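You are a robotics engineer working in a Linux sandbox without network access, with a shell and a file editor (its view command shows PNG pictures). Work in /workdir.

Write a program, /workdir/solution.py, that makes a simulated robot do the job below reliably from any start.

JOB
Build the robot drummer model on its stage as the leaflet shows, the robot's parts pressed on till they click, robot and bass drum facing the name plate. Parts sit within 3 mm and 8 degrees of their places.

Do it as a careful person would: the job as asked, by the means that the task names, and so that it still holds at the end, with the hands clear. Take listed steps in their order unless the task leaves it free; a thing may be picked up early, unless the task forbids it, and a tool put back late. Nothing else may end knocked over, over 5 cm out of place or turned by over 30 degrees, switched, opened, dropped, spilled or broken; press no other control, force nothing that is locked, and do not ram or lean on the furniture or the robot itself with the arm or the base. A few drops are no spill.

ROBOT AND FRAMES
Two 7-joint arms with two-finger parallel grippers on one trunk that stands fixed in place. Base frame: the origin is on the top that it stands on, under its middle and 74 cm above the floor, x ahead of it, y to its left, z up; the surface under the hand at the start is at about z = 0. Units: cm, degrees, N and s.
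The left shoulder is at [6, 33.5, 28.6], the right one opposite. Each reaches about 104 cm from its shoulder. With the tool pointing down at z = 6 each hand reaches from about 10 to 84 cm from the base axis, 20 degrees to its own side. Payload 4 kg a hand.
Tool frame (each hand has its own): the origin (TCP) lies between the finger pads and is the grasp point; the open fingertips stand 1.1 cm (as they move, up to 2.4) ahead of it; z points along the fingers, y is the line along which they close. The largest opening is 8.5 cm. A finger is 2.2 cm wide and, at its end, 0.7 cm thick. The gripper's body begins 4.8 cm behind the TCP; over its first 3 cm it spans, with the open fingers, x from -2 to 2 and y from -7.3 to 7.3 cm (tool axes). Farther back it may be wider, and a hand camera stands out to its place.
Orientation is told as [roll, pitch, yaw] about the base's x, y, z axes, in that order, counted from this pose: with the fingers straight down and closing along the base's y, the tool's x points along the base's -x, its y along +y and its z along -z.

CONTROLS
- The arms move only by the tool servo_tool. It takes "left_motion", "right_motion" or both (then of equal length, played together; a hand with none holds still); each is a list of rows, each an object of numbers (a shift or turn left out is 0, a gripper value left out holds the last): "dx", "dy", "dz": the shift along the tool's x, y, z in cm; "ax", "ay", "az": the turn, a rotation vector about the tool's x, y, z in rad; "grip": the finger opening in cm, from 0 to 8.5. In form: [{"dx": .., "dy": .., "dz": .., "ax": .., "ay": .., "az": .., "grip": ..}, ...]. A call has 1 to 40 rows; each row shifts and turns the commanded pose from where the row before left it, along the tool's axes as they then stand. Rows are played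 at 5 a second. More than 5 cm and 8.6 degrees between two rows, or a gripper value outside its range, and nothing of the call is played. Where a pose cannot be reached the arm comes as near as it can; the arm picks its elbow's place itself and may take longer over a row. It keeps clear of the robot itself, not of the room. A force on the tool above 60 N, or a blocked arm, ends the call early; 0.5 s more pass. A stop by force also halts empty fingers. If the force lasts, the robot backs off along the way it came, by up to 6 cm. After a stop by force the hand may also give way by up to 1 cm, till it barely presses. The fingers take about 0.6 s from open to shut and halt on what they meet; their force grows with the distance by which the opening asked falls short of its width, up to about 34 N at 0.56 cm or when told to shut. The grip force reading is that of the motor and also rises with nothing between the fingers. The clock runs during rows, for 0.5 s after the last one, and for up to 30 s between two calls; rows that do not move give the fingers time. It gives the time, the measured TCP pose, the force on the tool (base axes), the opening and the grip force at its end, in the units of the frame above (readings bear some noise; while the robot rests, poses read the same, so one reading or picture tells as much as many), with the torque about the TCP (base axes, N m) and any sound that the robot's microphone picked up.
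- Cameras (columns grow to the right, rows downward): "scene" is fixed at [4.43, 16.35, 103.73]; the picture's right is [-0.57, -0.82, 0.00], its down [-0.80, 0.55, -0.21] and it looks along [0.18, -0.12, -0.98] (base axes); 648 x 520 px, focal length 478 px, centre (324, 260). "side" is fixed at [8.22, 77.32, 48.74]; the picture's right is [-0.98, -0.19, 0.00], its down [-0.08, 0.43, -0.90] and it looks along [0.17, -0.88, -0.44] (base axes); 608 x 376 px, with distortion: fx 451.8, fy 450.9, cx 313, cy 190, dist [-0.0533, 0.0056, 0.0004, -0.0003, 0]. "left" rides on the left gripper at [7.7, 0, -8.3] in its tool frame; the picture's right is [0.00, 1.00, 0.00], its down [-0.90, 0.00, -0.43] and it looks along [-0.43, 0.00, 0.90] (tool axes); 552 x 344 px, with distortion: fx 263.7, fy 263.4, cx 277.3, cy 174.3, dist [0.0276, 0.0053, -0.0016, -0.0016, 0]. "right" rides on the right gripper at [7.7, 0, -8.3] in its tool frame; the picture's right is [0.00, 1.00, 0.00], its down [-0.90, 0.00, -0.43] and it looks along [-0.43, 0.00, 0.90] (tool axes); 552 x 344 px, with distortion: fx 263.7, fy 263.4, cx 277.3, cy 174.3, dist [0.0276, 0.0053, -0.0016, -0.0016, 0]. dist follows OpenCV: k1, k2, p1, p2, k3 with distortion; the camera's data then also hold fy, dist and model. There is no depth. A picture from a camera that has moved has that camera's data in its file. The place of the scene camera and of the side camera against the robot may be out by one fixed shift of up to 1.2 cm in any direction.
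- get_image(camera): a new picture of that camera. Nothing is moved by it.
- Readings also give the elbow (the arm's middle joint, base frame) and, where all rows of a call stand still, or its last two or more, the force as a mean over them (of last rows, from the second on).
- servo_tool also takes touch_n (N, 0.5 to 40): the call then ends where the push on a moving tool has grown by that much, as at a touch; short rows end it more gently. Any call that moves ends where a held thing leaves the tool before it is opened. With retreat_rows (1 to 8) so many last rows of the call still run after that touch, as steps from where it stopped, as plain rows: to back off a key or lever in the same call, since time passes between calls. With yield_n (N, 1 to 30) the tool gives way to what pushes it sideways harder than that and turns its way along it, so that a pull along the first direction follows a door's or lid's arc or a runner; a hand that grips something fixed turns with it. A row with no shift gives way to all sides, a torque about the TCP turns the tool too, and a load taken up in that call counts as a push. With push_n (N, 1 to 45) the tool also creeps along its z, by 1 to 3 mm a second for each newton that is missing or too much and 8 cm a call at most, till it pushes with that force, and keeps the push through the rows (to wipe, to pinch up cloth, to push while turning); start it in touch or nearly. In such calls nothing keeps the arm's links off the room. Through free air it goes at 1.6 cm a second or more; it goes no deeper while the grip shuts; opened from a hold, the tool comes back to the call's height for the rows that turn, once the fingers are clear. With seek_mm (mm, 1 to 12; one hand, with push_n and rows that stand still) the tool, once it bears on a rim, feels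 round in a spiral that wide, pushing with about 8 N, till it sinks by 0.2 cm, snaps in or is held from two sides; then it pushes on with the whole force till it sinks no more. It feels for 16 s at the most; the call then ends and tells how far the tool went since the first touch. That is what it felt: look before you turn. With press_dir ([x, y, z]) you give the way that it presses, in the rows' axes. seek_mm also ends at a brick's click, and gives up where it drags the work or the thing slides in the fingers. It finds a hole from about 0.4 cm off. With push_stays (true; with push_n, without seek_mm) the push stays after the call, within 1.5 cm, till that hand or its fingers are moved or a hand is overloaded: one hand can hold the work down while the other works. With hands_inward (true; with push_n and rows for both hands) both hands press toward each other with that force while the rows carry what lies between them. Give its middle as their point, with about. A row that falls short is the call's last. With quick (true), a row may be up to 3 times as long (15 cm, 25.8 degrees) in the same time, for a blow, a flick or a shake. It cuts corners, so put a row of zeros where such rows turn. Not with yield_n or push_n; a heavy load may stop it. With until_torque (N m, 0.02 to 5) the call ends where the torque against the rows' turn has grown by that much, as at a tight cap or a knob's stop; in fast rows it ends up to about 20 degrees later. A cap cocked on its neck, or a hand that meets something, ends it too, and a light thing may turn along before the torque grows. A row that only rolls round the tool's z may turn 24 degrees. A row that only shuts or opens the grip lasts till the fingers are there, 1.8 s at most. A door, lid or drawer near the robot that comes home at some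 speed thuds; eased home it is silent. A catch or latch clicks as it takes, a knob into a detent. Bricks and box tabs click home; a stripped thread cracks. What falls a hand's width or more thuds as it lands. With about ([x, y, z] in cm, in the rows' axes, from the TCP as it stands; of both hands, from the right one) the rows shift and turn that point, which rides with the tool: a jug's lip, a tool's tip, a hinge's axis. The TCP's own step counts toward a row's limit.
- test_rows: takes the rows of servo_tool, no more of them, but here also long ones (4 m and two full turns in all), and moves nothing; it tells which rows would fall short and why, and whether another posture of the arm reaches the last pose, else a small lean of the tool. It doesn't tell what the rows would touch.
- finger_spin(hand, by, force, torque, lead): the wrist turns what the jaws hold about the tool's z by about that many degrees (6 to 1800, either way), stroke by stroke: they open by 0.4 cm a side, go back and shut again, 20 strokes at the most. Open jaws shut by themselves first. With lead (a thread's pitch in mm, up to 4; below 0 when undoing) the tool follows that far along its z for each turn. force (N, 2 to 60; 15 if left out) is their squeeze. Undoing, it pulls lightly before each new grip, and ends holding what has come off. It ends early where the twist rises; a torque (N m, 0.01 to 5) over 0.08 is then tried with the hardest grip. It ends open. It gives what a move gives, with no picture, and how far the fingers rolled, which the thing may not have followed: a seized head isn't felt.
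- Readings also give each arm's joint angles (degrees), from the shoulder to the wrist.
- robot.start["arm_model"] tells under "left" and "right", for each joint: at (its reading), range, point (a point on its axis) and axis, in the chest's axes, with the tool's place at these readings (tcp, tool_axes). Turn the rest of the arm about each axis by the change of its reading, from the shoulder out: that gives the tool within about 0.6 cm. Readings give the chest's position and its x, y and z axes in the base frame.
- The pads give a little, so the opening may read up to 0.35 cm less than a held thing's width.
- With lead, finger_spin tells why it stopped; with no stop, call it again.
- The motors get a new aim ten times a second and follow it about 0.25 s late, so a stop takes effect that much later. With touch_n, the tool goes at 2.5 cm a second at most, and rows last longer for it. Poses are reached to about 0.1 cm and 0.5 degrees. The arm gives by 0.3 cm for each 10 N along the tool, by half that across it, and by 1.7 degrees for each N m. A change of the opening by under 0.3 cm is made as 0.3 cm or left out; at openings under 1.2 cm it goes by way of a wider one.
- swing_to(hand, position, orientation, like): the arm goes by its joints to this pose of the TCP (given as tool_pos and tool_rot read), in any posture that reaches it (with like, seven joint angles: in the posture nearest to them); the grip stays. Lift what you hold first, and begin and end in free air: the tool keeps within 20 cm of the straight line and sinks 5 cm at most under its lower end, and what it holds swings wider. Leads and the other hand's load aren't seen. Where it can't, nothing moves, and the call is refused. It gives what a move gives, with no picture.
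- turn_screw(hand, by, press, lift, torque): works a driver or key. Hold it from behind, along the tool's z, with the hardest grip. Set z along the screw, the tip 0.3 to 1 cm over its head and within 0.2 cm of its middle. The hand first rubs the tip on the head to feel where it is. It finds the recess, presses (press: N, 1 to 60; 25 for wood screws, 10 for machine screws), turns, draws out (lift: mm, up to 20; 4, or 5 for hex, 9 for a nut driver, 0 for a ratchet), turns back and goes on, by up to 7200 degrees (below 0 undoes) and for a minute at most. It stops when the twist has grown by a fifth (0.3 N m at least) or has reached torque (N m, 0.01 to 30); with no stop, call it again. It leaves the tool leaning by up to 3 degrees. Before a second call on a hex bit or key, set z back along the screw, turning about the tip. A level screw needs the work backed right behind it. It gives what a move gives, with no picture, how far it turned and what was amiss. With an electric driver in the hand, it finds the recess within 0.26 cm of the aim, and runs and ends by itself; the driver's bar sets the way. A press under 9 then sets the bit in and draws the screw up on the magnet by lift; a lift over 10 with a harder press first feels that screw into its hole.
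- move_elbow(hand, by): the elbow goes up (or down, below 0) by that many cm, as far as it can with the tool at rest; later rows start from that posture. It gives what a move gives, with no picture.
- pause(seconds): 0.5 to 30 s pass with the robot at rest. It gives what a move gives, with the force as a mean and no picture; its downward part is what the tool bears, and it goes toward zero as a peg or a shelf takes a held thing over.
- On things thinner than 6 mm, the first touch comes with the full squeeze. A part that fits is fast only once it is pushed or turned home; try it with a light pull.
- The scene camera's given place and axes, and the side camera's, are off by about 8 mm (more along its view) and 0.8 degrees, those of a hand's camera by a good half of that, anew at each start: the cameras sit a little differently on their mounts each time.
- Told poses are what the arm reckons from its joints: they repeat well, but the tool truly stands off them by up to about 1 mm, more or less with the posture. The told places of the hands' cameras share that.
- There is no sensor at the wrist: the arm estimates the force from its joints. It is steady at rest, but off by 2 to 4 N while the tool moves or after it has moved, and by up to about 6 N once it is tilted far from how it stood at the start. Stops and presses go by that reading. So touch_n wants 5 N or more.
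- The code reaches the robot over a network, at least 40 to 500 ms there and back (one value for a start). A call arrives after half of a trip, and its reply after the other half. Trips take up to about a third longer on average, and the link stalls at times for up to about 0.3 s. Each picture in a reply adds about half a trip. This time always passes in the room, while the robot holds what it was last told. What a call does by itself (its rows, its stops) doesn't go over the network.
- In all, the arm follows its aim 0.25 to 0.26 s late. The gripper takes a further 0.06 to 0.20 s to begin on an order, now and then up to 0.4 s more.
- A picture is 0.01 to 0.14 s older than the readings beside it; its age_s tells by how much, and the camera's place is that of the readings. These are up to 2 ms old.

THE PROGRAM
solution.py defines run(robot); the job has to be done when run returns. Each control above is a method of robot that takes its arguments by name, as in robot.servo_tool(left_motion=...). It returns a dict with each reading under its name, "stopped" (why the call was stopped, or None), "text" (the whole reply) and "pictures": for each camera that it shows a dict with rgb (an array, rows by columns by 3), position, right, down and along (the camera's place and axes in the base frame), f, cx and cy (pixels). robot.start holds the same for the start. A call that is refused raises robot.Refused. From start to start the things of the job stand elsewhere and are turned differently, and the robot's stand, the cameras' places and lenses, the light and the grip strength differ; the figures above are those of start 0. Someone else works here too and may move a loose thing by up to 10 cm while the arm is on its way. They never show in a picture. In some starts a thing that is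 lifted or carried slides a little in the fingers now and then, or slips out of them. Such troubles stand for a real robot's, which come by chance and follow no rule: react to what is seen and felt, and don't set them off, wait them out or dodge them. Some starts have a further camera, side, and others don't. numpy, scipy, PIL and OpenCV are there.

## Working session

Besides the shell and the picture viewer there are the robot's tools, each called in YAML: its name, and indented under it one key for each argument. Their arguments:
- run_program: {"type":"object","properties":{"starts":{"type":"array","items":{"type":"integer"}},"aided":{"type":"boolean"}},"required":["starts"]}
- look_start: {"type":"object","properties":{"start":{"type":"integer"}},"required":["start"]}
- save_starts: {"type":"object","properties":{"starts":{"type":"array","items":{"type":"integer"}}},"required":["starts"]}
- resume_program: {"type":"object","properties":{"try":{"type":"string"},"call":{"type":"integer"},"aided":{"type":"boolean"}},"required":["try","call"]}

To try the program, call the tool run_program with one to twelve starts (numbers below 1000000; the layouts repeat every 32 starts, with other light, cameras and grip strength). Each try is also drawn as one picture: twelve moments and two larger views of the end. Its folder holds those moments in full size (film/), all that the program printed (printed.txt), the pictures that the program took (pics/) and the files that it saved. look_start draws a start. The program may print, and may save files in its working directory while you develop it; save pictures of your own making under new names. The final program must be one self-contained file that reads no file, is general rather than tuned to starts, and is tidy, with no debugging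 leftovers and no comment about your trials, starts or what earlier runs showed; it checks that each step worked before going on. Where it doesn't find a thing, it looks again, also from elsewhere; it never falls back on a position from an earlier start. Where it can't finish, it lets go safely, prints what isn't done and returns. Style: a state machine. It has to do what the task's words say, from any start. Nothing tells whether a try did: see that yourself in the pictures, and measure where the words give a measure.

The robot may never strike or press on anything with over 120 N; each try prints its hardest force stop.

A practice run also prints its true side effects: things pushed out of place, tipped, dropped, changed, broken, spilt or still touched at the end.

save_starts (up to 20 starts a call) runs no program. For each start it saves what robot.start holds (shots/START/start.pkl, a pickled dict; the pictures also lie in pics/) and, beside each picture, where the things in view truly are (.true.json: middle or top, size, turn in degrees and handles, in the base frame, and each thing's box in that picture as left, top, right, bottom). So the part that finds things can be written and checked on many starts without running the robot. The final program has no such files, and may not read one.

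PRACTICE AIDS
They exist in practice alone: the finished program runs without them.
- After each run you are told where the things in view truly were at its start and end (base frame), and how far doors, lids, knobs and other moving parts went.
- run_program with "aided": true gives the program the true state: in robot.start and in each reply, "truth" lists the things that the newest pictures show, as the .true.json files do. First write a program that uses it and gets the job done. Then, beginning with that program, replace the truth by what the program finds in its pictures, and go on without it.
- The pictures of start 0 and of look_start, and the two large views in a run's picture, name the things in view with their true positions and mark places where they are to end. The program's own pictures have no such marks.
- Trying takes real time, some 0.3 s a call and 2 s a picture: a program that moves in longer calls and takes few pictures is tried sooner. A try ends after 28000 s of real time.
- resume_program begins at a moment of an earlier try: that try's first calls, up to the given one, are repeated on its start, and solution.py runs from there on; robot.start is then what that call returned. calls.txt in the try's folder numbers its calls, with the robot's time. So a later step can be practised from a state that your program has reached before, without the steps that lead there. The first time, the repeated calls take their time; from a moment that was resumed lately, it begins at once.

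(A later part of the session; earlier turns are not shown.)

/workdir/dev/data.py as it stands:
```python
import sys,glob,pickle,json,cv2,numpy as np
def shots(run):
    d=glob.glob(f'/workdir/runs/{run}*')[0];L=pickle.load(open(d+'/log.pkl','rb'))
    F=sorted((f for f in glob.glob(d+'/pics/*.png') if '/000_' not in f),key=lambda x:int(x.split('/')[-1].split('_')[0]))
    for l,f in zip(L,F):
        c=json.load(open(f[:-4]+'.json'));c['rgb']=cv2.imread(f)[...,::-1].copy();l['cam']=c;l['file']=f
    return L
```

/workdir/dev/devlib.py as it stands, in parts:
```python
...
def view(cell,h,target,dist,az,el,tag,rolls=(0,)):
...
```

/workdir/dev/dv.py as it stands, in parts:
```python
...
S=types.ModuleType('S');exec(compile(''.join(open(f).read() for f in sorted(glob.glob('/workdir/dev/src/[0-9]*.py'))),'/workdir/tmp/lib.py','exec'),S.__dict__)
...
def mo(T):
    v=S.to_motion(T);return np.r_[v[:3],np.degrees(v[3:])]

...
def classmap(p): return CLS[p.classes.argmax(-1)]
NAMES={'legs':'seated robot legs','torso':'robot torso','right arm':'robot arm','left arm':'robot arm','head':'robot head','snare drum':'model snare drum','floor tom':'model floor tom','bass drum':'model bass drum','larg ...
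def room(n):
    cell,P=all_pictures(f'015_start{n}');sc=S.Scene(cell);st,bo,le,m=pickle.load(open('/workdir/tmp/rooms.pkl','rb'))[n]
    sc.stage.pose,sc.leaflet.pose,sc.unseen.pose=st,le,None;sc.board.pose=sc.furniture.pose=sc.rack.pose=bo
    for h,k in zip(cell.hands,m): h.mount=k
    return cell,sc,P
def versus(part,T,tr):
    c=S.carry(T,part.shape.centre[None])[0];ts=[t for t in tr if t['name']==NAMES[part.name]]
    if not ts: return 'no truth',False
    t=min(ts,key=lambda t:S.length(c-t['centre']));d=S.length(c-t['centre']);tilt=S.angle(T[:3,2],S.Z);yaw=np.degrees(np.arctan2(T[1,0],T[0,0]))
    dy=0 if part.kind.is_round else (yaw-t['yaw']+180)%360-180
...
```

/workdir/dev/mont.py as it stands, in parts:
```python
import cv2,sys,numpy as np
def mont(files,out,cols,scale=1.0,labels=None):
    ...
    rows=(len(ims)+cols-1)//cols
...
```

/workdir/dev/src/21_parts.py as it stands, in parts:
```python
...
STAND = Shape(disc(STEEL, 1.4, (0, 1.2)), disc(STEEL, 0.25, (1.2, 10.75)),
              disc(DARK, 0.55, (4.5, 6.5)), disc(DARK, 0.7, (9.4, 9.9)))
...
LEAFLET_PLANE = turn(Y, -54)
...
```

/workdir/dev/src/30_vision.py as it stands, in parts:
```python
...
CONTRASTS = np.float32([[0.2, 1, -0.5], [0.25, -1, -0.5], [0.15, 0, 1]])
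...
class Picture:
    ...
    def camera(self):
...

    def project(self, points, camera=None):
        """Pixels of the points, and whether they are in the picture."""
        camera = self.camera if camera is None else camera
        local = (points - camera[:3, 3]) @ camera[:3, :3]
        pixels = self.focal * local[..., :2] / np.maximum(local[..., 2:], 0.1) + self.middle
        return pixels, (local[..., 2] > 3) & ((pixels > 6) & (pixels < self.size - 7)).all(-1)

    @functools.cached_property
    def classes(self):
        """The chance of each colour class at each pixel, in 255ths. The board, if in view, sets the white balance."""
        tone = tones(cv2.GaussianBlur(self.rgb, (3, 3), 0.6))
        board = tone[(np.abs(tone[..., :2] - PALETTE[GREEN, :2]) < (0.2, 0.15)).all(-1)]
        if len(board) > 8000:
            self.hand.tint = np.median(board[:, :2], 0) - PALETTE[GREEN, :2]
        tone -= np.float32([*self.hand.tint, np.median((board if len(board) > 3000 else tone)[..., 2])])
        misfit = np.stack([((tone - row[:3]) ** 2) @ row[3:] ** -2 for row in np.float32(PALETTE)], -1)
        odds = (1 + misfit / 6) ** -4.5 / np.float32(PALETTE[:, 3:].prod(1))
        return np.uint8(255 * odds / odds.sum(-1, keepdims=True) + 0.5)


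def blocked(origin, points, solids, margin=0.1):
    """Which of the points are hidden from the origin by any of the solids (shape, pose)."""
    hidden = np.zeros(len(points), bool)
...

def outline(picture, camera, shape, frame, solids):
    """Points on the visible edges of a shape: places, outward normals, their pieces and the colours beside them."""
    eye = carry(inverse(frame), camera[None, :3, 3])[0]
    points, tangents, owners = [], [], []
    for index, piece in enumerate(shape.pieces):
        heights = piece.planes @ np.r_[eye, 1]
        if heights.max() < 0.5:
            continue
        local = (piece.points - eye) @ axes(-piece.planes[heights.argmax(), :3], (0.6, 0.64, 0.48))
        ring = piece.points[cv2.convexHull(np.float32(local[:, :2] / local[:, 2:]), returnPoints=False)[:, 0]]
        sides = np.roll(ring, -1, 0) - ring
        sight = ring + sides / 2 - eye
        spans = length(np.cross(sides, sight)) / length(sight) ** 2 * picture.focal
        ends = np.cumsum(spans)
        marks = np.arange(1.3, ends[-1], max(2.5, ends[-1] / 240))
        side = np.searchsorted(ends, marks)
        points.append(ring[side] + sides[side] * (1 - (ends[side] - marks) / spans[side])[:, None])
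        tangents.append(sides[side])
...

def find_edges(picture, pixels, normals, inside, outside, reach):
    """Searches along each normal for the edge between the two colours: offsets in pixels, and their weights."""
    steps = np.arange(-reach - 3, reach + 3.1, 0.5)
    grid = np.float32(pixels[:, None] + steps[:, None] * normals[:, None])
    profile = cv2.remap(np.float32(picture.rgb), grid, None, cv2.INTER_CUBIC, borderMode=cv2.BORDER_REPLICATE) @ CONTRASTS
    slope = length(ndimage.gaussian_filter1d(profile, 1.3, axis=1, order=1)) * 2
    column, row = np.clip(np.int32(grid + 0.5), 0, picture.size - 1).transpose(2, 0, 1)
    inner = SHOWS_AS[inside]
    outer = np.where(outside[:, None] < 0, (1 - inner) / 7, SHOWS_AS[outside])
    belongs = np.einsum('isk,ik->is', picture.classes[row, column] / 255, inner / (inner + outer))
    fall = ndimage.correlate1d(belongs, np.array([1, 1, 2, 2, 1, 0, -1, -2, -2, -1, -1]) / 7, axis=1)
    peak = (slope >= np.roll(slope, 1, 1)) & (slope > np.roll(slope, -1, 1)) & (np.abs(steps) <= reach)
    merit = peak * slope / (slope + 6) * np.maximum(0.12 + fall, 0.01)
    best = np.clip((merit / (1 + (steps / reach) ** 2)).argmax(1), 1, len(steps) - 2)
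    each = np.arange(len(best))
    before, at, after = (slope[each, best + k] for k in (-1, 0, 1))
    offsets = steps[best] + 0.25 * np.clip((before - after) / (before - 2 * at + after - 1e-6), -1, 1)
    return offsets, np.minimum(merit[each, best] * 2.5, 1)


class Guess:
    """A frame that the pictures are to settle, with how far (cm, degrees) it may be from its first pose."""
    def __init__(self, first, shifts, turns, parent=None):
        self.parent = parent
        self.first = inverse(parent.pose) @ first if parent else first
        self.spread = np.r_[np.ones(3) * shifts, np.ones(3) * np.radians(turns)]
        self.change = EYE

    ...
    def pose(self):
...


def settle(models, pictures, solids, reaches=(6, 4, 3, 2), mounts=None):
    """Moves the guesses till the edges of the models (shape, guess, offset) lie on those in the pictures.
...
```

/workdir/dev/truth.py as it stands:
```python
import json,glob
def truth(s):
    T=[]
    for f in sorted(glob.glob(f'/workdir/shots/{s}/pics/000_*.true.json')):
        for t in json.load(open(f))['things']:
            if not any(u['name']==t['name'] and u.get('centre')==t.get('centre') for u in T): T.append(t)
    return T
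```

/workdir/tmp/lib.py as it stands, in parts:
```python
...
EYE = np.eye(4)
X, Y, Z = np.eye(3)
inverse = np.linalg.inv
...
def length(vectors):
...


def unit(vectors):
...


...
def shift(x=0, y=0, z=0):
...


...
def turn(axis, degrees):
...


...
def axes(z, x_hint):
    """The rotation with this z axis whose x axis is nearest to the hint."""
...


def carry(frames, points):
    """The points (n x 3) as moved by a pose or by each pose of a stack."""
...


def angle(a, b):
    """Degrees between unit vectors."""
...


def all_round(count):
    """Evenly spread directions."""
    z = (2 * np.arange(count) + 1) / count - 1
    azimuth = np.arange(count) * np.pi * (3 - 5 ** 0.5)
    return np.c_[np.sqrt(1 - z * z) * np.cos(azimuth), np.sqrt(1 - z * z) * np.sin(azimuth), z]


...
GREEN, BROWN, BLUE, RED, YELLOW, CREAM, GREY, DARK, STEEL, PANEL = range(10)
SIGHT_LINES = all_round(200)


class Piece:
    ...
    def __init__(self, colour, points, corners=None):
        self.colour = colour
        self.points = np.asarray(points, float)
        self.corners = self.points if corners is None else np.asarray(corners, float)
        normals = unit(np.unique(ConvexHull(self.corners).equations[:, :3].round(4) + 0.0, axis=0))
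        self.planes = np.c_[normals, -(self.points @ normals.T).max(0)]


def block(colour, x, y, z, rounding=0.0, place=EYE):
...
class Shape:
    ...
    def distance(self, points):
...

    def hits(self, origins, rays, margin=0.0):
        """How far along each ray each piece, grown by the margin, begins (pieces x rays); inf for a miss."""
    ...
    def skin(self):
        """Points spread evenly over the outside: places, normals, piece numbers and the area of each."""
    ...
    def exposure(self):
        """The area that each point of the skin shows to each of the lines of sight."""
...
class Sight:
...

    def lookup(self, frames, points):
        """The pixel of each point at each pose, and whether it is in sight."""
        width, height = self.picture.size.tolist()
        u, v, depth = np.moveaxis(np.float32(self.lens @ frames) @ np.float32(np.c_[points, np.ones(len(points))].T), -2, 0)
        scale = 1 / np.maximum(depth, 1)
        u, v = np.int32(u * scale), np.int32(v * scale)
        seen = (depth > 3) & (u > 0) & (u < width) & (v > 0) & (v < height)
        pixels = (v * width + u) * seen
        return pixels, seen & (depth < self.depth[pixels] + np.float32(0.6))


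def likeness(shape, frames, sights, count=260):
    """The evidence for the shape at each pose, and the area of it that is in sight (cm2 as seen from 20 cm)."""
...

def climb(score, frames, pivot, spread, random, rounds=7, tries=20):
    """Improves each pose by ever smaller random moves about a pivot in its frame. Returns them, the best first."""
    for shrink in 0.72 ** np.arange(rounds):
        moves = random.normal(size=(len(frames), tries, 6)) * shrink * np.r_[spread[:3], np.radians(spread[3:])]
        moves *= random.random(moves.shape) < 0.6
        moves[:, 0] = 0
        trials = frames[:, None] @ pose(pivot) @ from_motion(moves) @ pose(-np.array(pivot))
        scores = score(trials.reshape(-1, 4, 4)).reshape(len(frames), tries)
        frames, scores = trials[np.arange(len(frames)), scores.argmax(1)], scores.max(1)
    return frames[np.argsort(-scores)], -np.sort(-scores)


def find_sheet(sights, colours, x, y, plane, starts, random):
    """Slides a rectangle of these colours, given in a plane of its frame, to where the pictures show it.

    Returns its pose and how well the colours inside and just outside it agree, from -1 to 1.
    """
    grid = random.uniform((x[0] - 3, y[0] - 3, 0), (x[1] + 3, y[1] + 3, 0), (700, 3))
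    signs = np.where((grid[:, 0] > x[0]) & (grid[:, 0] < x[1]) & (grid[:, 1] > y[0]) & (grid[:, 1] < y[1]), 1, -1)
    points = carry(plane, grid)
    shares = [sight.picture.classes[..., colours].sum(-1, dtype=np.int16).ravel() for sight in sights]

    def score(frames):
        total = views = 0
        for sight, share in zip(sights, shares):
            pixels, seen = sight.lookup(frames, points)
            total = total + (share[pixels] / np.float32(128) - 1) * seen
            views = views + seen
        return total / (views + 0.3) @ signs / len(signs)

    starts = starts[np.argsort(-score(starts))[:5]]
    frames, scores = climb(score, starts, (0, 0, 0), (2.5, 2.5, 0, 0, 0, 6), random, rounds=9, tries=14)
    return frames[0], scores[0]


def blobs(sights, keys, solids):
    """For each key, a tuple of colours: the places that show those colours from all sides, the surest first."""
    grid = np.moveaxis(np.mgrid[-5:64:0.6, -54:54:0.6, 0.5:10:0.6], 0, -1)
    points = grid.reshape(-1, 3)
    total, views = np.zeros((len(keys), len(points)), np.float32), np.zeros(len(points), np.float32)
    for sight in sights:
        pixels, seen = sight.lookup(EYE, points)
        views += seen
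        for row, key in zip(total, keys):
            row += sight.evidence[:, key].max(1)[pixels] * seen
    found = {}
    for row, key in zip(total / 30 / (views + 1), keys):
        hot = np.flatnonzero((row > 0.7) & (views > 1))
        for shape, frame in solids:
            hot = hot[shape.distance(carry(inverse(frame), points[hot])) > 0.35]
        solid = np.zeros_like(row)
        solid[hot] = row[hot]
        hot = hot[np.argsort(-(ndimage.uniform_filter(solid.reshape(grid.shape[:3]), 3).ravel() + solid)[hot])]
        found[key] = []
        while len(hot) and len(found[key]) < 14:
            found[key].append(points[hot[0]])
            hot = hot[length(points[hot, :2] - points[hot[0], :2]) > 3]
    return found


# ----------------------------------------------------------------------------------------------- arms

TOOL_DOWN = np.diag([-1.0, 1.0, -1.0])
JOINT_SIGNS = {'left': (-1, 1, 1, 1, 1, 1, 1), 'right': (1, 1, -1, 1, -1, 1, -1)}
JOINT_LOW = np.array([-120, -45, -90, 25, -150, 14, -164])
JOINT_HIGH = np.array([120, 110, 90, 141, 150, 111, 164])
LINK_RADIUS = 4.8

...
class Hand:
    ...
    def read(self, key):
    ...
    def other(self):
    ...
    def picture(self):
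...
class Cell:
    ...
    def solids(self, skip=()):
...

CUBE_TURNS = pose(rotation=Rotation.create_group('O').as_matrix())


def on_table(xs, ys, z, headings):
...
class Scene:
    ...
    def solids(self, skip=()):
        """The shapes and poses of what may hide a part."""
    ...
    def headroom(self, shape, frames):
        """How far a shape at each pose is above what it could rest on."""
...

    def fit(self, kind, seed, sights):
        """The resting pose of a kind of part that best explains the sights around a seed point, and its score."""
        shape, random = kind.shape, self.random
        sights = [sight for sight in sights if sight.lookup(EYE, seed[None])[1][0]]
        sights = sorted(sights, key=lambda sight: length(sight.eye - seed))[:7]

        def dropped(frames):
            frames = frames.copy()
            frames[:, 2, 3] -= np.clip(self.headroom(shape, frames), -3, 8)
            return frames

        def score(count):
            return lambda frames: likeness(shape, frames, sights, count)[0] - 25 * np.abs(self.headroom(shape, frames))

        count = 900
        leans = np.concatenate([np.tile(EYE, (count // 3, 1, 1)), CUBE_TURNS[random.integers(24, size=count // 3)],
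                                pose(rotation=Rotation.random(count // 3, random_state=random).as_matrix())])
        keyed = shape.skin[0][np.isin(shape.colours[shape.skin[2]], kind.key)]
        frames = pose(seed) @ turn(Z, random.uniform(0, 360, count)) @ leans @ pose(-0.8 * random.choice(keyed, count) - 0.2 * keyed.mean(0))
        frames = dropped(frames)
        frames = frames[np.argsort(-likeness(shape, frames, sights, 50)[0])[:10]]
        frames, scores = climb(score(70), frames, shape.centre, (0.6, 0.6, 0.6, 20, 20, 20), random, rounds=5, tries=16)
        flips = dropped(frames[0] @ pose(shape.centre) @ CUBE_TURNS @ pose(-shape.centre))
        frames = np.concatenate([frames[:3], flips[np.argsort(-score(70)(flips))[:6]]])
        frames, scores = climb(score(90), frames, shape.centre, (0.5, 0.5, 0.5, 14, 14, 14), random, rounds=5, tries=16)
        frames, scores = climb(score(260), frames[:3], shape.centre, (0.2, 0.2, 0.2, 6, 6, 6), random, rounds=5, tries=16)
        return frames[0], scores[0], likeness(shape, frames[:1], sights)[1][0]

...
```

```bash
cd /workdir; cat > dev/ed.py <<'E'
import re,glob
def F(k): return glob.glob(f'/workdir/dev/src/{k}_*.py')[0]
def sub(k,a,b):
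    p=F(k);s=open(p).read();assert s.count(a)>=1,(p,a);open(p,'w').write(s.replace(a,b))
def cut(k,a,b,new):
    """replace from the text a up to (not including) the text b; b=None: to the end"""
    p=F(k);s=open(p).read();i=s.index(a);j=len(s) if b is None else s.index(b,i+1);open(p,'w').write(s[:i]+new+s[j:])
def add(k,new): open(F(k),'a').write(new)
E
dev/py - <<'E'
from ed import *
sub(22,'''    @functools.cached_property
    def grasps(self):''','''    @functools.cached_property
    def keyed(self):
        """The points of the skin that have the key colours."""
        points, _, owners, _ = self.shape.skin
        return points[np.isin(self.shape.colours[owners], self.key)]

    @functools.cached_property
    def twins(self):
        """The turns about its main body that may leave a part looking much the same."""
        heart = (self.keyed.min(0) + self.keyed.max(0)) / 2
        turns = turn(X, [0, 90, 180]) if self.is_round else CUBE_TURNS
        return pose(heart) @ turns @ pose(-heart)

    @functools.cached_property
    def grasps(self):''')
sub(50,"CUBE_TURNS = pose(rotation=Rotation.create_group('O').as_matrix())\n\n","")
sub(10,"def all_round(count):","def all_round(count):")
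sub(10,"SIGHT_LINES = all_round(200)","SIGHT_LINES = all_round(200)\nCUBE_TURNS = pose(rotation=Rotation.create_group('O').as_matrix())")
cut(50,"    def fit(",None,'''    def score(self, shape, frames, sights, count=260):
        """How well a resting shape at each pose explains the sights."""
        return likeness(shape, frames, sights, count)[0] - 25 * np.maximum(np.abs(self.headroom(shape, frames)) - 0.1, 0)

    def fit(self, kind, seed, sights):
        """The score and the pose with which a kind of part best explains the sights around a seed point."""
        shape, random, count = kind.shape, self.random, 1500
        leans = np.concatenate([np.tile(EYE, (count // 2, 1, 1)), CUBE_TURNS[random.integers(24, size=count // 2)],
                                pose(rotation=Rotation.random(2 * count, random_state=random).as_matrix())])
        anchors = 0.8 * random.choice(kind.keyed, len(leans)) + 0.2 * kind.keyed.mean(0)
        frames = pose(seed) @ turn(Z, random.uniform(0, 360, len(leans))) @ leans @ pose(-anchors)
        drops = self.headroom(shape, frames)
        frames[:, 2, 3] -= drops
        frames = frames[np.argsort(np.abs(drops) + random.random(len(drops)))[:count]]
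        frames = frames[np.argsort(-likeness(shape, frames, sights, 50)[0])[:12]]
        frames, _ = climb(lambda f: self.score(shape, f, sights, 70), frames, shape.centre, 0.6, 20, random)
        twins = frames[0] @ kind.twins
        frames = np.concatenate([frames[:4], twins[np.argsort(-likeness(shape, twins, sights)[0])[:4]]])
        frames, _ = climb(lambda f: self.score(shape, f, sights, 100), frames, shape.centre, 0.4, 12, random)
        frames, scores = climb(lambda f: self.score(shape, f, sights), frames[:2], shape.centre, 0.2, 6, random)
        return scores[0], frames[0]

    def confirm(self, part, frame, sights):
        """Fits a part's edges from this pose and from its twins.

        Returns the best pose, the share of its edges that were found, and its lead over the next best twin.
        """
        pictures, results = [sight.picture for sight in sights], []
        twins = frame @ part.kind.twins
        scores = likeness(part.shape, twins, sights)[0]
        for index in np.argsort(-scores)[:6]:
            if scores[index] < 0.6 * scores.max() and results:
                break
            guess = Guess(twins[index], 0.4, (10, 10, 0.1 if part.kind.is_round else 10))
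            found, counts = settle([(part.shape, guess, EYE)], pictures, self.solids([part]), (4, 3, 2))
            merit = self.score(part.shape, guess.pose[None], sights)[0] + 0.15 * ((found - 0.3) * counts).sum()
            results.append((merit, guess.pose, (found * counts).sum() / (counts.sum() + 30)))
        merit, frame, share = max(results, key=lambda result: result[0])
        rivals = [other for other, twin, _ in results if not part.kind.alike(frame, twin)]
        return frame, share, merit - max(rivals, default=0)

    def find_parts(self, parts, pictures):
        """Looks for these parts wherever the pictures show something that the known things do not explain."""
        for part in parts:
            part.pose = None
        for batch in ([part for part in parts if (DARK in part.kind.key) == dark] for dark in (False, True)):
            sights = self.sights(pictures) if batch else []
            seeds = blobs(sights, {part.kind.key for part in batch}, self.cell.solids([self.unseen]))
            found = [(*self.fit(kind, seed, facing(sights, seed)), kind, seed)
                     for kind in dict.fromkeys(part.kind for part in batch) for seed in seeds[kind.key]]
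            for score, frame, kind, seed in sorted(found, key=lambda entry: -entry[0]):
                part = next((part for part in batch if part.kind is kind and part.pose is None), None)
                if part and score > 1 and self.is_free(kind.shape, frame):
                    frame, share, lead = self.confirm(part, frame, facing(sights, seed))
                    if share > 0.25:
                        part.pose, part.info = frame, (score, share, lead)

    def is_free(self, shape, frame):
        """Whether no other part takes up this place."""
        return all(np.mean(part.shape.distance(carry(inverse(part.pose) @ frame, shape.skin[0])) < 0.2) < 0.12
                   and np.mean(shape.distance(carry(inverse(frame) @ part.pose, part.shape.skin[0])) < 0.2) < 0.12
                   for part in self.parts if part.pose is not None)
''')
sub(22,'''    @functools.cached_property
    def keyed(self):''','''    def alike(self, frame, other, degrees=30):
        """Whether two poses show the part turned the same way."""
        return (angle(frame[:3, :3].T, other[:3, :3].T)[2 * self.is_round:] < degrees).all()

    @functools.cached_property
    def keyed(self):''')
sub(35,'''def climb(score, frames, pivot, spread, random, rounds=7, tries=20):''','''def facing(sights, point):
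    """The nearest few of the sights that show a point."""
    return sorted((sight for sight in sights if sight.lookup(EYE, point[None])[1][0]), key=lambda sight: length(sight.eye - point))[:7]


def climb(score, frames, pivot, shifts, turns, random, rounds=5, tries=16):''')
sub(35,"np.r_[spread[:3], np.radians(spread[3:])]","np.r_[np.ones(3) * shifts, np.ones(3) * np.radians(turns)]")
sub(35,"(0, 0, 0), (2.5, 2.5, 0, 0, 0, 6), random, rounds=9, tries=14)","(0, 0, 0), (2.5, 2.5, 0), (0, 0, 6), random, rounds=9)")
E
cat > /tmp/t2.py <<'E'
from dv import *
for n in map(int,sys.argv[1:]):
    cell,sc,P=room(n);tr=truth(n);t0=time.time()
    sc.find_parts(sc.parts,P);print('--',n,'%.0f s'%(time.time()-t0),' '.join('%.2f/%.0f'%p.info[1:] for p in sc.parts if p.pose is not None))
    for p in sc.parts:
        if p.pose is None: print('   MISSING',p.name,[(t['centre'],t['tilt']) for t in tr if t['name']==NAMES[p.name]]);continue
        t,ok=versus(p,p.pose,tr)
        if not ok: print('   ',p.name,t,np.array(p.info),p.pose[:3,3])
E
dev/py /tmp/t2.py 0 1 3 4 6 7 > /tmp/o1 & dev/py /tmp/t2.py 15 21 23 25 27 > /tmp/o2; wait; cat /tmp/o1 /tmp/o2
```

```text
-- 0 10 s 0.66/120 0.69/8 0.75/10 0.60/3 0.34/0 0.34/70 0.42/88 0.60/185 0.34/45 0.31/12 0.43/32 0.41/14 0.77/79 0.81/76
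    head d 0.43 tilt  37/ 21 dyaw    3 [31.08  0.34  0.02] [ 26.67 -43.12   0.77]
-- 1 9 s 0.68/117 0.72/18 0.75/9 0.60/0 0.66/4 0.47/69 0.47/93 0.61/188 0.44/54 0.45/45 0.52/48 0.48/23 0.78/107 0.89/165
-- 3 10 s 0.68/163 0.70/7 0.74/16 0.70/12 0.69/11 0.37/61 0.48/82 0.62/187 0.39/46 0.42/32 0.51/47 0.31/7 0.74/64 0.83/105
-- 4 10 s 0.70/153 0.73/6 0.73/14 0.69/7 0.65/4 0.46/75 0.53/73 0.65/205 0.39/15 0.54/44 0.51/42 0.56/42 0.83/78
   MISSING small tom [([13.5, 20.2, 1.5], 174)]
-- 6 9 s 0.66/114 0.72/5 0.76/11 0.76/11 0.54/6 0.31/17 0.43/83 0.62/191 0.35/42 0.32/4 0.42/15 0.29/7 0.87/173 0.79/62
-- 7 10 s 0.67/122 0.70/19 0.73/15 0.66/3 0.75/10 0.29/20 0.48/100 0.64/207 0.40/52 0.46/52 0.45/21 0.44/24 0.88/207 0.89/7
-- 15 10 s 0.66/104 0.73/8 0.74/14 0.69/7 0.67/4 0.32/7 0.49/103 0.65/199 0.42/49 0.39/14 0.49/42 0.46/28 0.57/105 0.83/75
-- 21 10 s 0.70/108 0.70/6 0.72/9 0.68/6 0.72/7 0.32/18 0.45/105 0.58/155 0.36/41 0.40/49 0.47/36 0.90/33 0.34/48
   MISSING small cymbal's stand [([33.3, 9.5, 6.3], 0), ([52.5, -24.8, 5.4], 0)]
    small cymbal d 0.69 tilt   1/ 15 dyaw    0 [51.39  0.34 47.69] [ 17.8  -15.09   0.45]
-- 23 10 s 0.70/123 0.66/13 0.69/10 0.73/10 0.68/9 0.35/18 0.51/106 0.66/218 0.43/61 0.38/28 0.56/50 0.50/36 0.85/147 0.69/56
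-- 25 10 s 0.70/155 0.72/9 0.75/18 0.66/2 0.75/9 0.33/25 0.53/76 0.65/195 0.42/54 0.45/44 0.51/43 0.76/87 0.86/124
   MISSING small cymbal's stand [([33.3, 19.5, 6.3], 0), ([53.8, -1.3, 4.7], 46)]
-- 27 10 s 0.71/124 0.75/10 0.76/19 0.75/14 0.79/10 0.47/92 0.50/102 0.65/203 0.45/30 0.41/24 0.48/41 0.36/11 0.78/136 0.89/161
```

```bash
cd /workdir; cat > /tmp/t.py <<'E'
from dv import *
ims=[]
for n,c in ((4,(13.5,20.2,1.5)),(21,(52.5,-24.8,5.4)),(25,(53.8,-1.3,4.7))):
    cell,sc,P=room(n);c=np.array(c);sg=sc.sights(P);ps=[s.picture for s in S.facing(sg,c)];print(n,len(ps))
    row=[]
    for p in ps[:4]:
        uv=p.project(c[None])[0][0];M=np.array([[1.6,0,1.6*(65-uv[0])],[0,1.6,1.6*(65-uv[1])]],float)
        row+=[cv2.warpAffine(i,M,(210,210),flags=cv2.INTER_CUBIC if k==0 else 0) for k,i in enumerate((p.rgb[...,::-1].copy(),classmap(p)))]
    ims+=row+[np.zeros((210,210,3),np.uint8)]*(8-len(row))
mont(ims,'tmp/a.png',8)
g=np.moveaxis(np.mgrid[0:60:4,-48:49:4,2:3],0,-1).reshape(-1,3).astype(float)
print(sum(s.lookup(S.EYE,g)[1]*(S.length(g-s.eye)<42) for s in sg).reshape(15,-1))
import collections
A=np.array([t['centre'] for n in range(32) for t in truth(n) if t['name'] in NAMES.values()])
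print(np.histogram2d(A[:,0],A[:,1],[np.arange(-2,59,4),np.arange(-50,51,4)])[0].astype(int))
E
dev/py /tmp/t.py
```

```text
4 4
21 5
25 7
[[ 0  0  0  0  0  0  0  0  1  1  1  0  0  0  1  1  0  0  0  0  0  0  0  0  0]
 [ 0  0  0  0  0  0  2  1  2  2  2  2  0  2  2  1  1  1  2  0  0  0  0  0  0]
 [ 1  1  1  0  0  2  3  1  2  3  5  4  2  4  4  2  1  2  3  1  0  0  1  1  1]
 [ 1  1  1  2  4  3  3  3  3  5  4  5  6  5  4  4  3  3  3  3  3  2  1  1  1]
 [ 1  2  3  4  4  3  3  4  8  6  6  5  4  5  6  6  7  4  3  3  5  4  3  2  1]
 [ 2  2  4  4  5  4  4  7 11  9  8  8  6  8  9  9 11  8  4  4  5  4  4  2  2]
 [ 1  4  4  4  4  4  6 10 11 10 10 11 10 11 10  9 11 11  5  4  4  4  4  4  1]
 [ 1  3  4  4  4  5  5 11 12 12  3  3  2  3  4  5 12 11  5  6  4  4  4  3  1]
 [ 3  3  3  3  4  5  7  8 11 12  1  0  1  1  2  1 12  9  8  5  4  4  3  3  2]
 [ 3  2  3  3  4  5  8  8 10 10  2  1  0  0  2  3  9  9  8  5  3  3  3  2  3]
 [ 2  2  3  3  3  5  7  7  7  9  0  0  0  0  0  2  6  8  7  5  3  3  3  2  2]
 [ 2  3  3  3  3  3  5  6  5  5  1  0  1  1  1  0  6  7  5  3  3  3  3  3  2]
 [ 2  3  3  4  3  3  4  5  4  4  5  6  6  7  6  4  4  6  4  3  3  4  3  3  1]
 [ 0  1  4  4  3  3  2  3  3  3  4  8  8  8  4  3  3  4  2  3  3  4  4  1  0]
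 [ 0  1  1  3  2  2  1  2  0  0  0  0  0  0  1  2  2  1  1  2  2  3  1  1  0]]
[[ 0  0  0  0  0  0  0  0  0  0  0  0  0  0  0  1  0  0  0  0  0  0  0  0  0]
 [ 0  0  0  0  0  0  0  0  0  0  0  0  0  0  1  1  1  1  0  0  0  0  0  0  0]
 [ 0  0  0  0  0  0  0  1  0  0  0  1  0  0  3  0  2  3  1  0  0  0  0  0  0]
 [ 0  0  0  0  0  1  2  0  0  0  4  2  2  7  5  3  3  4  2  1  0  0  0  0  0]
 [ 0  0  0  1  0  2  5  2  1  4  2  1  1  3  1  3  2  2  4  1  1  5  1  0  0]
 [ 0  0  1  1  2 10  7  3  2  0  4  4  2  6  2  2  3  1  6  1 10  5  1  0  1]
 [ 0  2  3  2  3  3  0  1  0  0  2  1  1  3  2  2  2  2  0  0  3  2  1  0  0]
 [ 0  6  2  4  3  8  2 11  2  0  0  0  0  0  1  0  1  1  0  0  0  0  0  0  0]
 [ 1  4  1  0  0  0  0  0  0  0  0  0  0  0  3  1 16  4  4  2  0  0  0  0  0]
 [ 0  0  0  1  0  0  1  2  1  1  0  0  0  0  0  2  2  0  1  0  0  0  0  0  0]
 [ 0  0  1  2  1  2  0  2  0  0  0  0  0  0  0  0  0  1  2  0  2  0  0  0  0]
 [ 0  0  3 21  8 18  1 17  3  0  0  0  0  0  0  3 21  0  7  0 21  5  0  0  0]
 [ 0  0  0  0  0  0  0  0  1  0  0  0  0  2  0  1  1  0  0  0  0  0  0  0  0]
 [ 0  0  0  0  2  1  1  1  0  0  0  0  1  0  0  0  0  0  0  0  0  0  0  0  0]
 [ 0  0  0  0  0  0  2  0  1  0  2  0  0  0  0  0  0  0  0  0  0  0  0  0  0]]
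```

View /workdir/tmp/a.png

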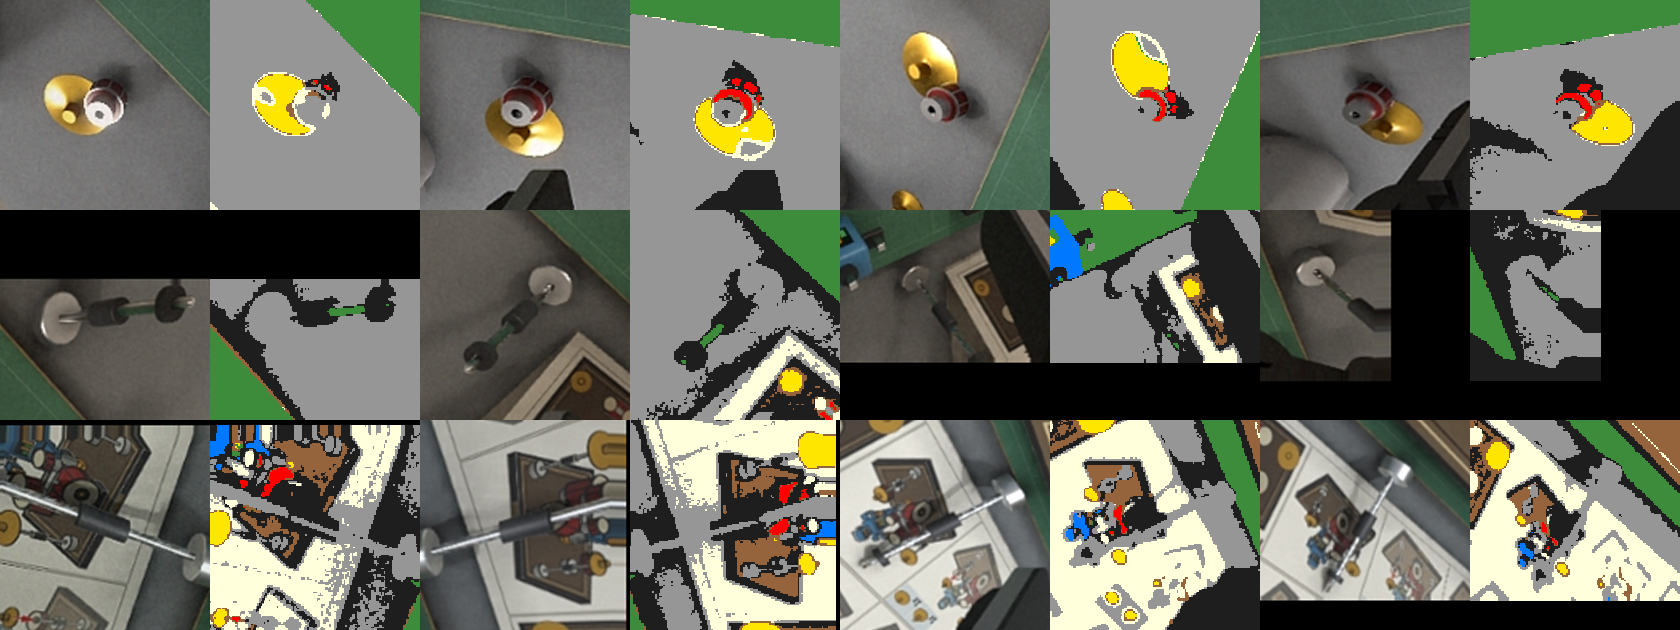

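```bash
cd /workdir; dev/py - <<'E'
from ed import *
cut(30,"def outline(","def find_edges(",'''def outline(picture, camera, shape, frame, solids):
    """Points on the visible edges of a shape: places, outward normals, their pieces and the colours beside them."""
    points, normals, owners, outside = shape.contour(carry(inverse(frame), camera[None, :3, 3])[0])
    points, normals = carry(frame, points), normals @ frame[:3, :3].T
    keep = picture.project(points, camera)[1]
    keep[keep] = ~blocked(camera[:3, 3], points[keep], solids)
    return points[keep], normals[keep], owners[keep], outside[keep]


''')
sub(10,'''    @functools.cached_property
    def skin(self):''','''    def contour(self, eye):
        """Points on the edges that an eye sees: places, outward normals, their pieces and the colours beside them."""
        points, tangents, owners = [np.zeros((0, 3))], [np.zeros((0, 3))], [np.zeros(0, int)]
        for index, piece in enumerate(self.pieces):
            heights = piece.planes @ np.r_[eye, 1]
            if heights.max() < 0.5:
                continue
            local = (piece.points - eye) @ piece.face_axes[heights.argmax()]
            ring = piece.points[cv2.convexHull(np.float32(local[:, :2] / local[:, 2:]), returnPoints=False)[:, 0]]
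            sides = np.roll(ring, -1, 0) - ring
            sight = ring + sides / 2 - eye
            spans = length(np.cross(sides, sight)) / length(sight) ** 2 / PIXEL
            ends = np.cumsum(spans)
            marks = np.arange(1.3, ends[-1], max(2.5, ends[-1] / 240))
            side = np.searchsorted(ends, marks)
            points.append(ring[side] + sides[side] * (1 - (ends[side] - marks) / spans[side])[:, None])
            tangents.append(sides[side])
            owners.append(np.full(len(side), index))
        points, tangents, owners = (np.concatenate(values) for values in (points, tangents, owners))
        reach, rays = length(points - eye), unit(points - eye)
        normals = unit(np.cross(tangents, rays))
        front, beside = (self.hits(eye, rays + pixels * PIXEL * normals) for pixels in (0, 1.5))
        front[owners, np.arange(len(owners))] = beside[owners, np.arange(len(owners))] = np.inf
        outside = np.where(np.isfinite(beside.min(0)), self.colours[beside.argmin(0)], -1)
        keep = (front.min(0) > reach - 0.06) & (self.colours[owners] != outside)
        return points[keep], normals[keep], owners[keep], outside[keep]

    @functools.cached_property
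    def sketches(self):
        """For each of the lines of sight: short strokes along the contour, as pairs of points, and its length."""
        strokes, lengths = [], []
        for line in SIGHT_LINES:
            points, normals = self.contour(self.centre + 25 * line)[:2]
            chosen = np.int32(np.arange(48) * 0.618034 % 1 * len(points))
            strokes.append(np.stack([points[chosen], points[chosen] + 0.2 * np.cross(normals[chosen], line)], 1))
            lengths.append(len(points) * 2.5 * PIXEL * 25)
        return np.float32(strokes), np.float32(lengths)

    @functools.cached_property
    def skin(self):''')
sub(10,"SIGHT_LINES = all_round(200)","PIXEL = 1 / 264  # about the angle that a hand camera's pixel spans\nSIGHT_LINES = all_round(200)")
sub(10,"        self.planes = np.c_[normals, -(self.points @ normals.T).max(0)]\n","        self.planes = np.c_[normals, -(self.points @ normals.T).max(0)]\n        self.face_axes = axes(-normals, (0.6, 0.64, 0.48))\n")
cut(35,"    def lookup(","def facing(",'''    @functools.cached_property
    def edges(self):
        """The strength of the edge at each pixel, as a complex number at twice the angle of the edge."""
        channels = np.float32(self.picture.rgb) @ CONTRASTS
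        across, down = (ndimage.gaussian_filter(channels, (1, 1, 0), order=order) for order in ((0, 1, 0), (1, 0, 0)))
        power = np.sum(across ** 2 + down ** 2, -1)
        edges = np.stack([down ** 2 - across ** 2, -2 * across * down], -1).sum(-2) / (power + 5)[..., None]
        return (cv2.GaussianBlur(edges, None, 1.2) - 0.7 * cv2.GaussianBlur(edges, None, 8)).view(np.complex64).ravel()

    def spots(self, frames, points):
        """Where each point at each pose falls in the picture, as a complex number; its pixel; and whether it is in sight."""
        width, height = self.picture.size.tolist()
        lenses = np.float32(self.lens @ frames)
        u, v, depth = np.moveaxis(lenses[..., :3] @ np.swapaxes(np.float32(points), -1, -2) + lenses[..., 3:], -2, 0)
        u, v = u / np.maximum(depth, 1), v / np.maximum(depth, 1)
        seen = (depth > 3) & (u > 0) & (u < width) & (v > 0) & (v < height)
        pixels = (np.int32(v) * width + np.int32(u)) * seen
        return (u, v), pixels, seen & (depth < self.depth[pixels] + np.float32(0.6))

    def lookup(self, frames, points):
        return self.spots(frames, points)[1:]


def likeness(shape, frames, sights, count=260):
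    """The evidence of colours and edges for the shape at each pose, judged from so many points."""
    points, colours = shape.skin[0][:count], shape.colours[shape.skin[2][:count]]
    strokes, lengths = shape.sketches
    strokes = strokes[:, :12 + count // 7]
    total = np.zeros(len(frames))
    for sight in sights:
        towards = np.einsum('ij,ijk->ik', sight.eye - frames[:, :3, 3], frames[:, :3, :3]) - shape.centre
        lines, nearness = (towards @ SIGHT_LINES.T).argmax(1), 20 / np.maximum(length(towards), 12)
        pixels, seen = sight.lookup(frames, points)
        total += nearness ** 2 * 260 / 30 * (shape.exposure[lines, :count] * seen * sight.evidence[pixels, colours]).mean(1)
        (u, v), pixels, seen = sight.spots(frames, strokes[lines].reshape(len(frames), -1, 3))
        slant = (u[:, 1::2] - u[:, ::2] - 1j * (v[:, 1::2] - v[:, ::2])) ** 2
        agreement = (sight.edges[pixels[:, ::2]] * slant).real / (np.abs(slant) + 1e-6)
        total += EDGE_WEIGHT * nearness * lengths[lines] * ((agreement - 0.05) * seen[:, ::2]).mean(1)
    return total


EDGE_WEIGHT = 1.0


''')
s=open(F(50)).read()
import re
s=s.replace("likeness(shape, frames, sights, count)[0]","likeness(shape, frames, sights, count)").replace("likeness(shape, frames, sights, 50)[0]","likeness(shape, frames, sights, 50)").replace("likeness(shape, twins, sights)[0]","likeness(shape, twins, sights)").replace("likeness(part.shape, twins, sights)[0]","likeness(part.shape, twins, sights)")
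open(F(50),'w').write(s)
E
dev/py /tmp/t2.py 0 1 3 4 6 7 > /tmp/o1 & dev/py /tmp/t2.py 15 21 23 25 27 > /tmp/o2; wait; cat /tmp/o1 /tmp/o2
```

```text
-- 0 14 s 0.65/164 0.68/17 0.75/24 0.61/9 0.55/15 0.36/164 0.42/106 0.60/117 0.34/112 0.31/56 0.44/70 0.41/39 0.76/101 0.80/101
-- 1 12 s 0.68/159 0.73/13 0.75/20 0.60/6 0.66/8 0.47/146 0.46/163 0.67/103 0.43/123 0.46/107 0.53/95 0.47/52 0.78/141 0.89/206
-- 3 13 s 0.69/224 0.70/21 0.73/21 0.71/18 0.69/18 0.36/129 0.49/77 0.61/121 0.39/105 0.40/73 0.51/91 0.37/27 0.74/86 0.83/135
-- 4 13 s 0.71/209 0.73/22 0.74/22 0.70/13 0.65/10 0.46/145 0.52/78 0.65/120 0.44/54 0.54/92 0.51/85 0.57/59 0.83/106
   MISSING small tom [([13.5, 20.2, 1.5], 174)]
-- 6 12 s 0.66/157 0.71/17 0.77/24 0.76/18 0.55/11 0.31/64 0.42/95 0.63/341 0.35/103 0.32/18 0.39/37 0.43/37 0.87/212 0.80/89
-- 7 12 s 0.68/166 0.69/15 0.73/23 0.66/10 0.75/8 0.30/54 0.49/179 0.64/113 0.39/117 0.46/115 0.43/58 0.47/47 0.88/255 0.89/221
-- 15 14 s 0.66/151 0.73/22 0.75/26 0.69/59 0.58/1 0.32/31 0.50/184 0.66/122 0.41/106 0.39/49 0.50/88 0.45/64 0.68/149 0.83/101
    head d 0.24 tilt   2/  0 dyaw -180 [60.1   0.58  1.09] [ 29.33 -43.38   0.01]
-- 21 12 s 0.70/146 0.71/14 0.72/18 0.71/59 0.73/5 0.32/67 0.45/123 0.58/88 0.35/99 0.40/120 0.47/73 0.90/281 0.69/93
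   MISSING small cymbal's stand [([33.3, 9.5, 6.3], 0), ([52.5, -24.8, 5.4], 0)]
-- 23 13 s 0.70/168 0.65/12 0.69/15 0.72/18 0.68/10 0.37/80 0.50/113 0.67/111 0.44/133 0.38/92 0.56/94 0.49/74 0.84/194 0.76/82
-- 25 13 s 0.71/214 0.72/25 0.76/37 0.66/6 0.74/6 0.33/57 0.52/77 0.65/116 0.42/116 0.44/101 0.52/91 0.37/52 0.76/116 0.86/161
-- 27 12 s 0.71/169 0.75/21 0.75/25 0.76/26 0.79/1 0.47/186 0.51/182 0.65/327 0.44/55 0.39/60 0.50/84 0.36/37 0.78/176 0.89/199
```

```bash
cd /workdir; cat > /tmp/t.py <<'E'
from dv import *
cell,sc,P=room(4);c=np.array((13.5,20.2,1.5));sg=sc.sights(P);part=sc.parts[9]
seeds=S.blobs(sg,{part.kind.key},cell.solids([sc.unseen]))[part.kind.key];print(np.array(seeds).T)
f=S.facing(sg,c)
for i in range(3):
    s,T=sc.fit(part.kind,c+(.5,0,.3),f);print(s,mo(T),sc.confirm(part,T,f)[1:])
E
dev/py /tmp/t.py
```

```text
[[ 41.8  42.4  44.8  44.2  21.4  22.6  44.2  19.6  34.   14.2  53.8  41.2  52.6  18.4]
 [ 22.2  33.6  24.   36.   48.6  45.6  20.4  52.8  28.8  19.2   0.   36.6 -10.8  49.8]
 [  7.1   4.1   5.3   1.7   2.9   3.5   4.7   1.1   4.1   1.7   4.7   4.1   2.3   0.5]]
28.433255210413027 [  13.57   20.14    2.76  138.4  -111.78   -8.97] (np.float64(0.45483789072063047), np.float64(35.93890217240712))
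27.888664537757453 [  13.57   20.13    2.77   98.14 -144.92   -2.31] (np.float64(0.4634360106167151), np.float64(37.21490871633192))
28.03054544656011 [  13.58   20.13    2.77  137.68 -110.45   -9.42] (np.float64(0.45836164318049677), np.float64(35.64130388452517))
```

```bash
cd /workdir; dev/py - <<'E'
from ed import *
cut(50,"    def find_parts(",None,'''    def find_parts(self, parts, pictures):
        """Looks for these parts wherever the pictures show something that the known things do not explain."""
        for part in parts:
            part.pose = None
        coloured = [part for part in parts if part.shape is not STAND]
        for batch, by_colour in ((coloured, True), (parts, True), (parts, False)):
            batch = [part for part in batch if part.pose is None and (by_colour or part.shape is STAND)]
            if not batch:
                continue
            sights = self.sights(pictures)
            keys = {part.kind.key for part in batch}
            seeds = blobs(sights, keys, self.cell.solids([self.unseen])) if by_colour else dict.fromkeys(keys, self.poles(sights))
            found = [(*self.fit(kind, seed, facing(sights, seed)), kind, seed)
                     for kind in dict.fromkeys(part.kind for part in batch) for seed in seeds[kind.key]]
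            for score, frame, kind, seed in sorted(found, key=lambda entry: -entry[0]):
                part = next((part for part in batch if part.kind is kind and part.pose is None), None)
                if part and score > 6 and self.is_free(kind.shape, frame):
                    frame, share, lead = self.confirm(part, frame, facing(sights, seed))
                    if share > 0.25:
                        part.pose, part.info = frame, (score, share, lead)

    def poles(self, sights):
        """The likeliest places for the middle of a stand that is upright, or leans on the leaflet."""
        upright = on_table(np.arange(0, 58, 0.45), np.arange(-47, 47, 0.45), 0, [0])
        upright[:, 2, 3] -= self.board.shape.distance(carry(inverse(self.board.pose), upright[:, :3, 3] + 2 * Z)) - 2
        tips = carry(self.leaflet.pose @ LEAFLET_PLANE, self.random.uniform((2, -21, 0.3), (13, 21, 0.3), (15000, 3)))
        rises = np.arcsin(np.minimum((tips[:, 2] - 1) / 10.75, 1))
        leaning = pose(tips) @ turn(Z, self.random.uniform(-80, 80, len(tips))) @ turn(Y, 90 - np.degrees(rises)) @ shift(z=-10.75)
        frames = np.concatenate([upright, leaning])
        scores = np.concatenate([likeness(STAND, chunk, sights, 30) for chunk in np.array_split(frames, 12)])
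        return apart(carry(frames[np.argsort(-scores)[:300]], 5.5 * Z[None])[:, 0], 8)

    def is_free(self, shape, frame):
        """Whether no other part takes up this place."""
        return all(np.mean(part.shape.distance(carry(inverse(part.pose) @ frame, shape.skin[0])) < 0.15) < 0.25
                   and np.mean(shape.distance(carry(inverse(frame) @ part.pose, part.shape.skin[0])) < 0.15) < 0.25
                   for part in self.parts if part.pose is not None)
''')
cut(35,"        hot = hot[np.argsort(-(ndimage",None,'''        hot = hot[np.argsort(-(ndimage.uniform_filter(solid.reshape(grid.shape[:3]), 3).ravel() + solid)[hot])]
        found[key] = apart(points[hot], 16)
    return found


def apart(points, count):
    """The first few of the points that are not over one another."""
    kept = []
    while len(points) and len(kept) < count:
        kept.append(points[0])
        points = points[length(points[:, :2] - points[0, :2]) > 3]
    return kept


''')
sub(35,"total += EDGE_WEIGHT * nearness","total += nearness")
sub(35,"EDGE_WEIGHT = 1.0\n\n\n","")
E
dev/py /tmp/t2.py 0 1 3 4 6 7 > /tmp/o1 & /usr/bin/time -v dev/py /tmp/t2.py 15 21 23 25 27 > /tmp/o2 2>/tmp/e2; wait; cat /tmp/o1 /tmp/o2; grep Maxim /tmp/e2 || tail /tmp/e2
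```

```text
-- 0 16 s 0.65/164 0.68/16 0.75/19 0.62/8 0.55/15 0.36/170 0.42/171 0.60/113 0.34/114 0.31/56 0.43/73 0.41/39 0.78/104 0.81/103
-- 1 15 s 0.68/159 0.73/14 0.74/20 0.59/5 0.66/4 0.47/142 0.48/180 0.67/103 0.44/121 0.46/107 0.53/98 0.46/51 0.78/135 0.89/203
-- 3 16 s 0.69/224 0.70/21 0.74/20 0.70/18 0.69/18 0.35/132 0.49/74 0.61/120 0.39/105 0.40/73 0.51/90 0.36/27 0.74/87 0.83/133
-- 4 15 s 0.71/209 0.73/22 0.74/22 0.70/13 0.65/10 0.46/145 0.53/77 0.65/119 0.44/53 0.45/33 0.54/92 0.52/90 0.56/59 0.83/106
-- 6 16 s 0.66/157 0.71/17 0.77/24 0.76/18 0.55/11 0.31/64 0.43/94 0.63/137 0.34/105 0.34/19 0.44/40 0.40/36 0.87/215 0.79/87
-- 7 18 s 0.68/166 0.70/15 0.74/23 0.66/9 0.75/8 0.29/55 0.49/107 0.63/113 0.38/116 0.46/117 0.43/58 0.46/49 0.88/256 0.89/216
bash: line 165: /usr/bin/time: No such file or directory
```

```bash
cd /workdir; echo "import resource;print(resource.getrusage(0).ru_maxrss/1e3,'MB')" >> /tmp/t2.py; dev/py /tmp/t2.py 15 21 23 25 27
```

```text
-- 15 17 s 0.66/151 0.73/22 0.75/26 0.69/59 0.58/1 0.32/34 0.49/179 0.66/122 0.41/106 0.39/49 0.50/88 0.45/61 0.69/148 0.30/94
    head d 0.24 tilt   2/  0 dyaw -180 [60.1   0.58  1.09] [ 29.33 -43.38   0.01]
    small cymbal d 15.50 tilt  16/  0 dyaw    0 [107.3    0.3   93.88] [19.41  5.27  1.62]
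-- 21 18 s 0.70/146 0.71/14 0.71/17 0.69/14 0.73/5 0.32/67 0.46/202 0.58/90 0.36/102 0.39/120 0.47/77 0.35/26 0.90/284 0.41/158
    small cymbal d 18.15 tilt  30/ 15 dyaw    0 [154.33   0.41 157.66] [21.42  2.43  1.91]
-- 23 16 s 0.70/168 0.65/12 0.72/20 0.69/15 0.68/9 0.36/80 0.51/191 0.67/116 0.43/131 0.38/96 0.57/97 0.49/74 0.85/192 0.39/82
    small cymbal d 29.93 tilt  34/ 21 dyaw    0 [82.54  0.39 82.47] [20.06 22.78  1.9 ]
-- 25 17 s 0.71/214 0.72/25 0.76/63 0.66/7 0.74/6 0.33/54 0.52/74 0.65/116 0.42/116 0.44/102 0.51/91 0.37/52 0.78/120 0.86/160
-- 27 16 s 0.71/169 0.75/21 0.75/25 0.76/26 0.79/1 0.47/186 0.51/181 0.65/329 0.44/57 0.38/59 0.50/84 0.38/38 0.78/173 0.89/198
323.424 MB
```

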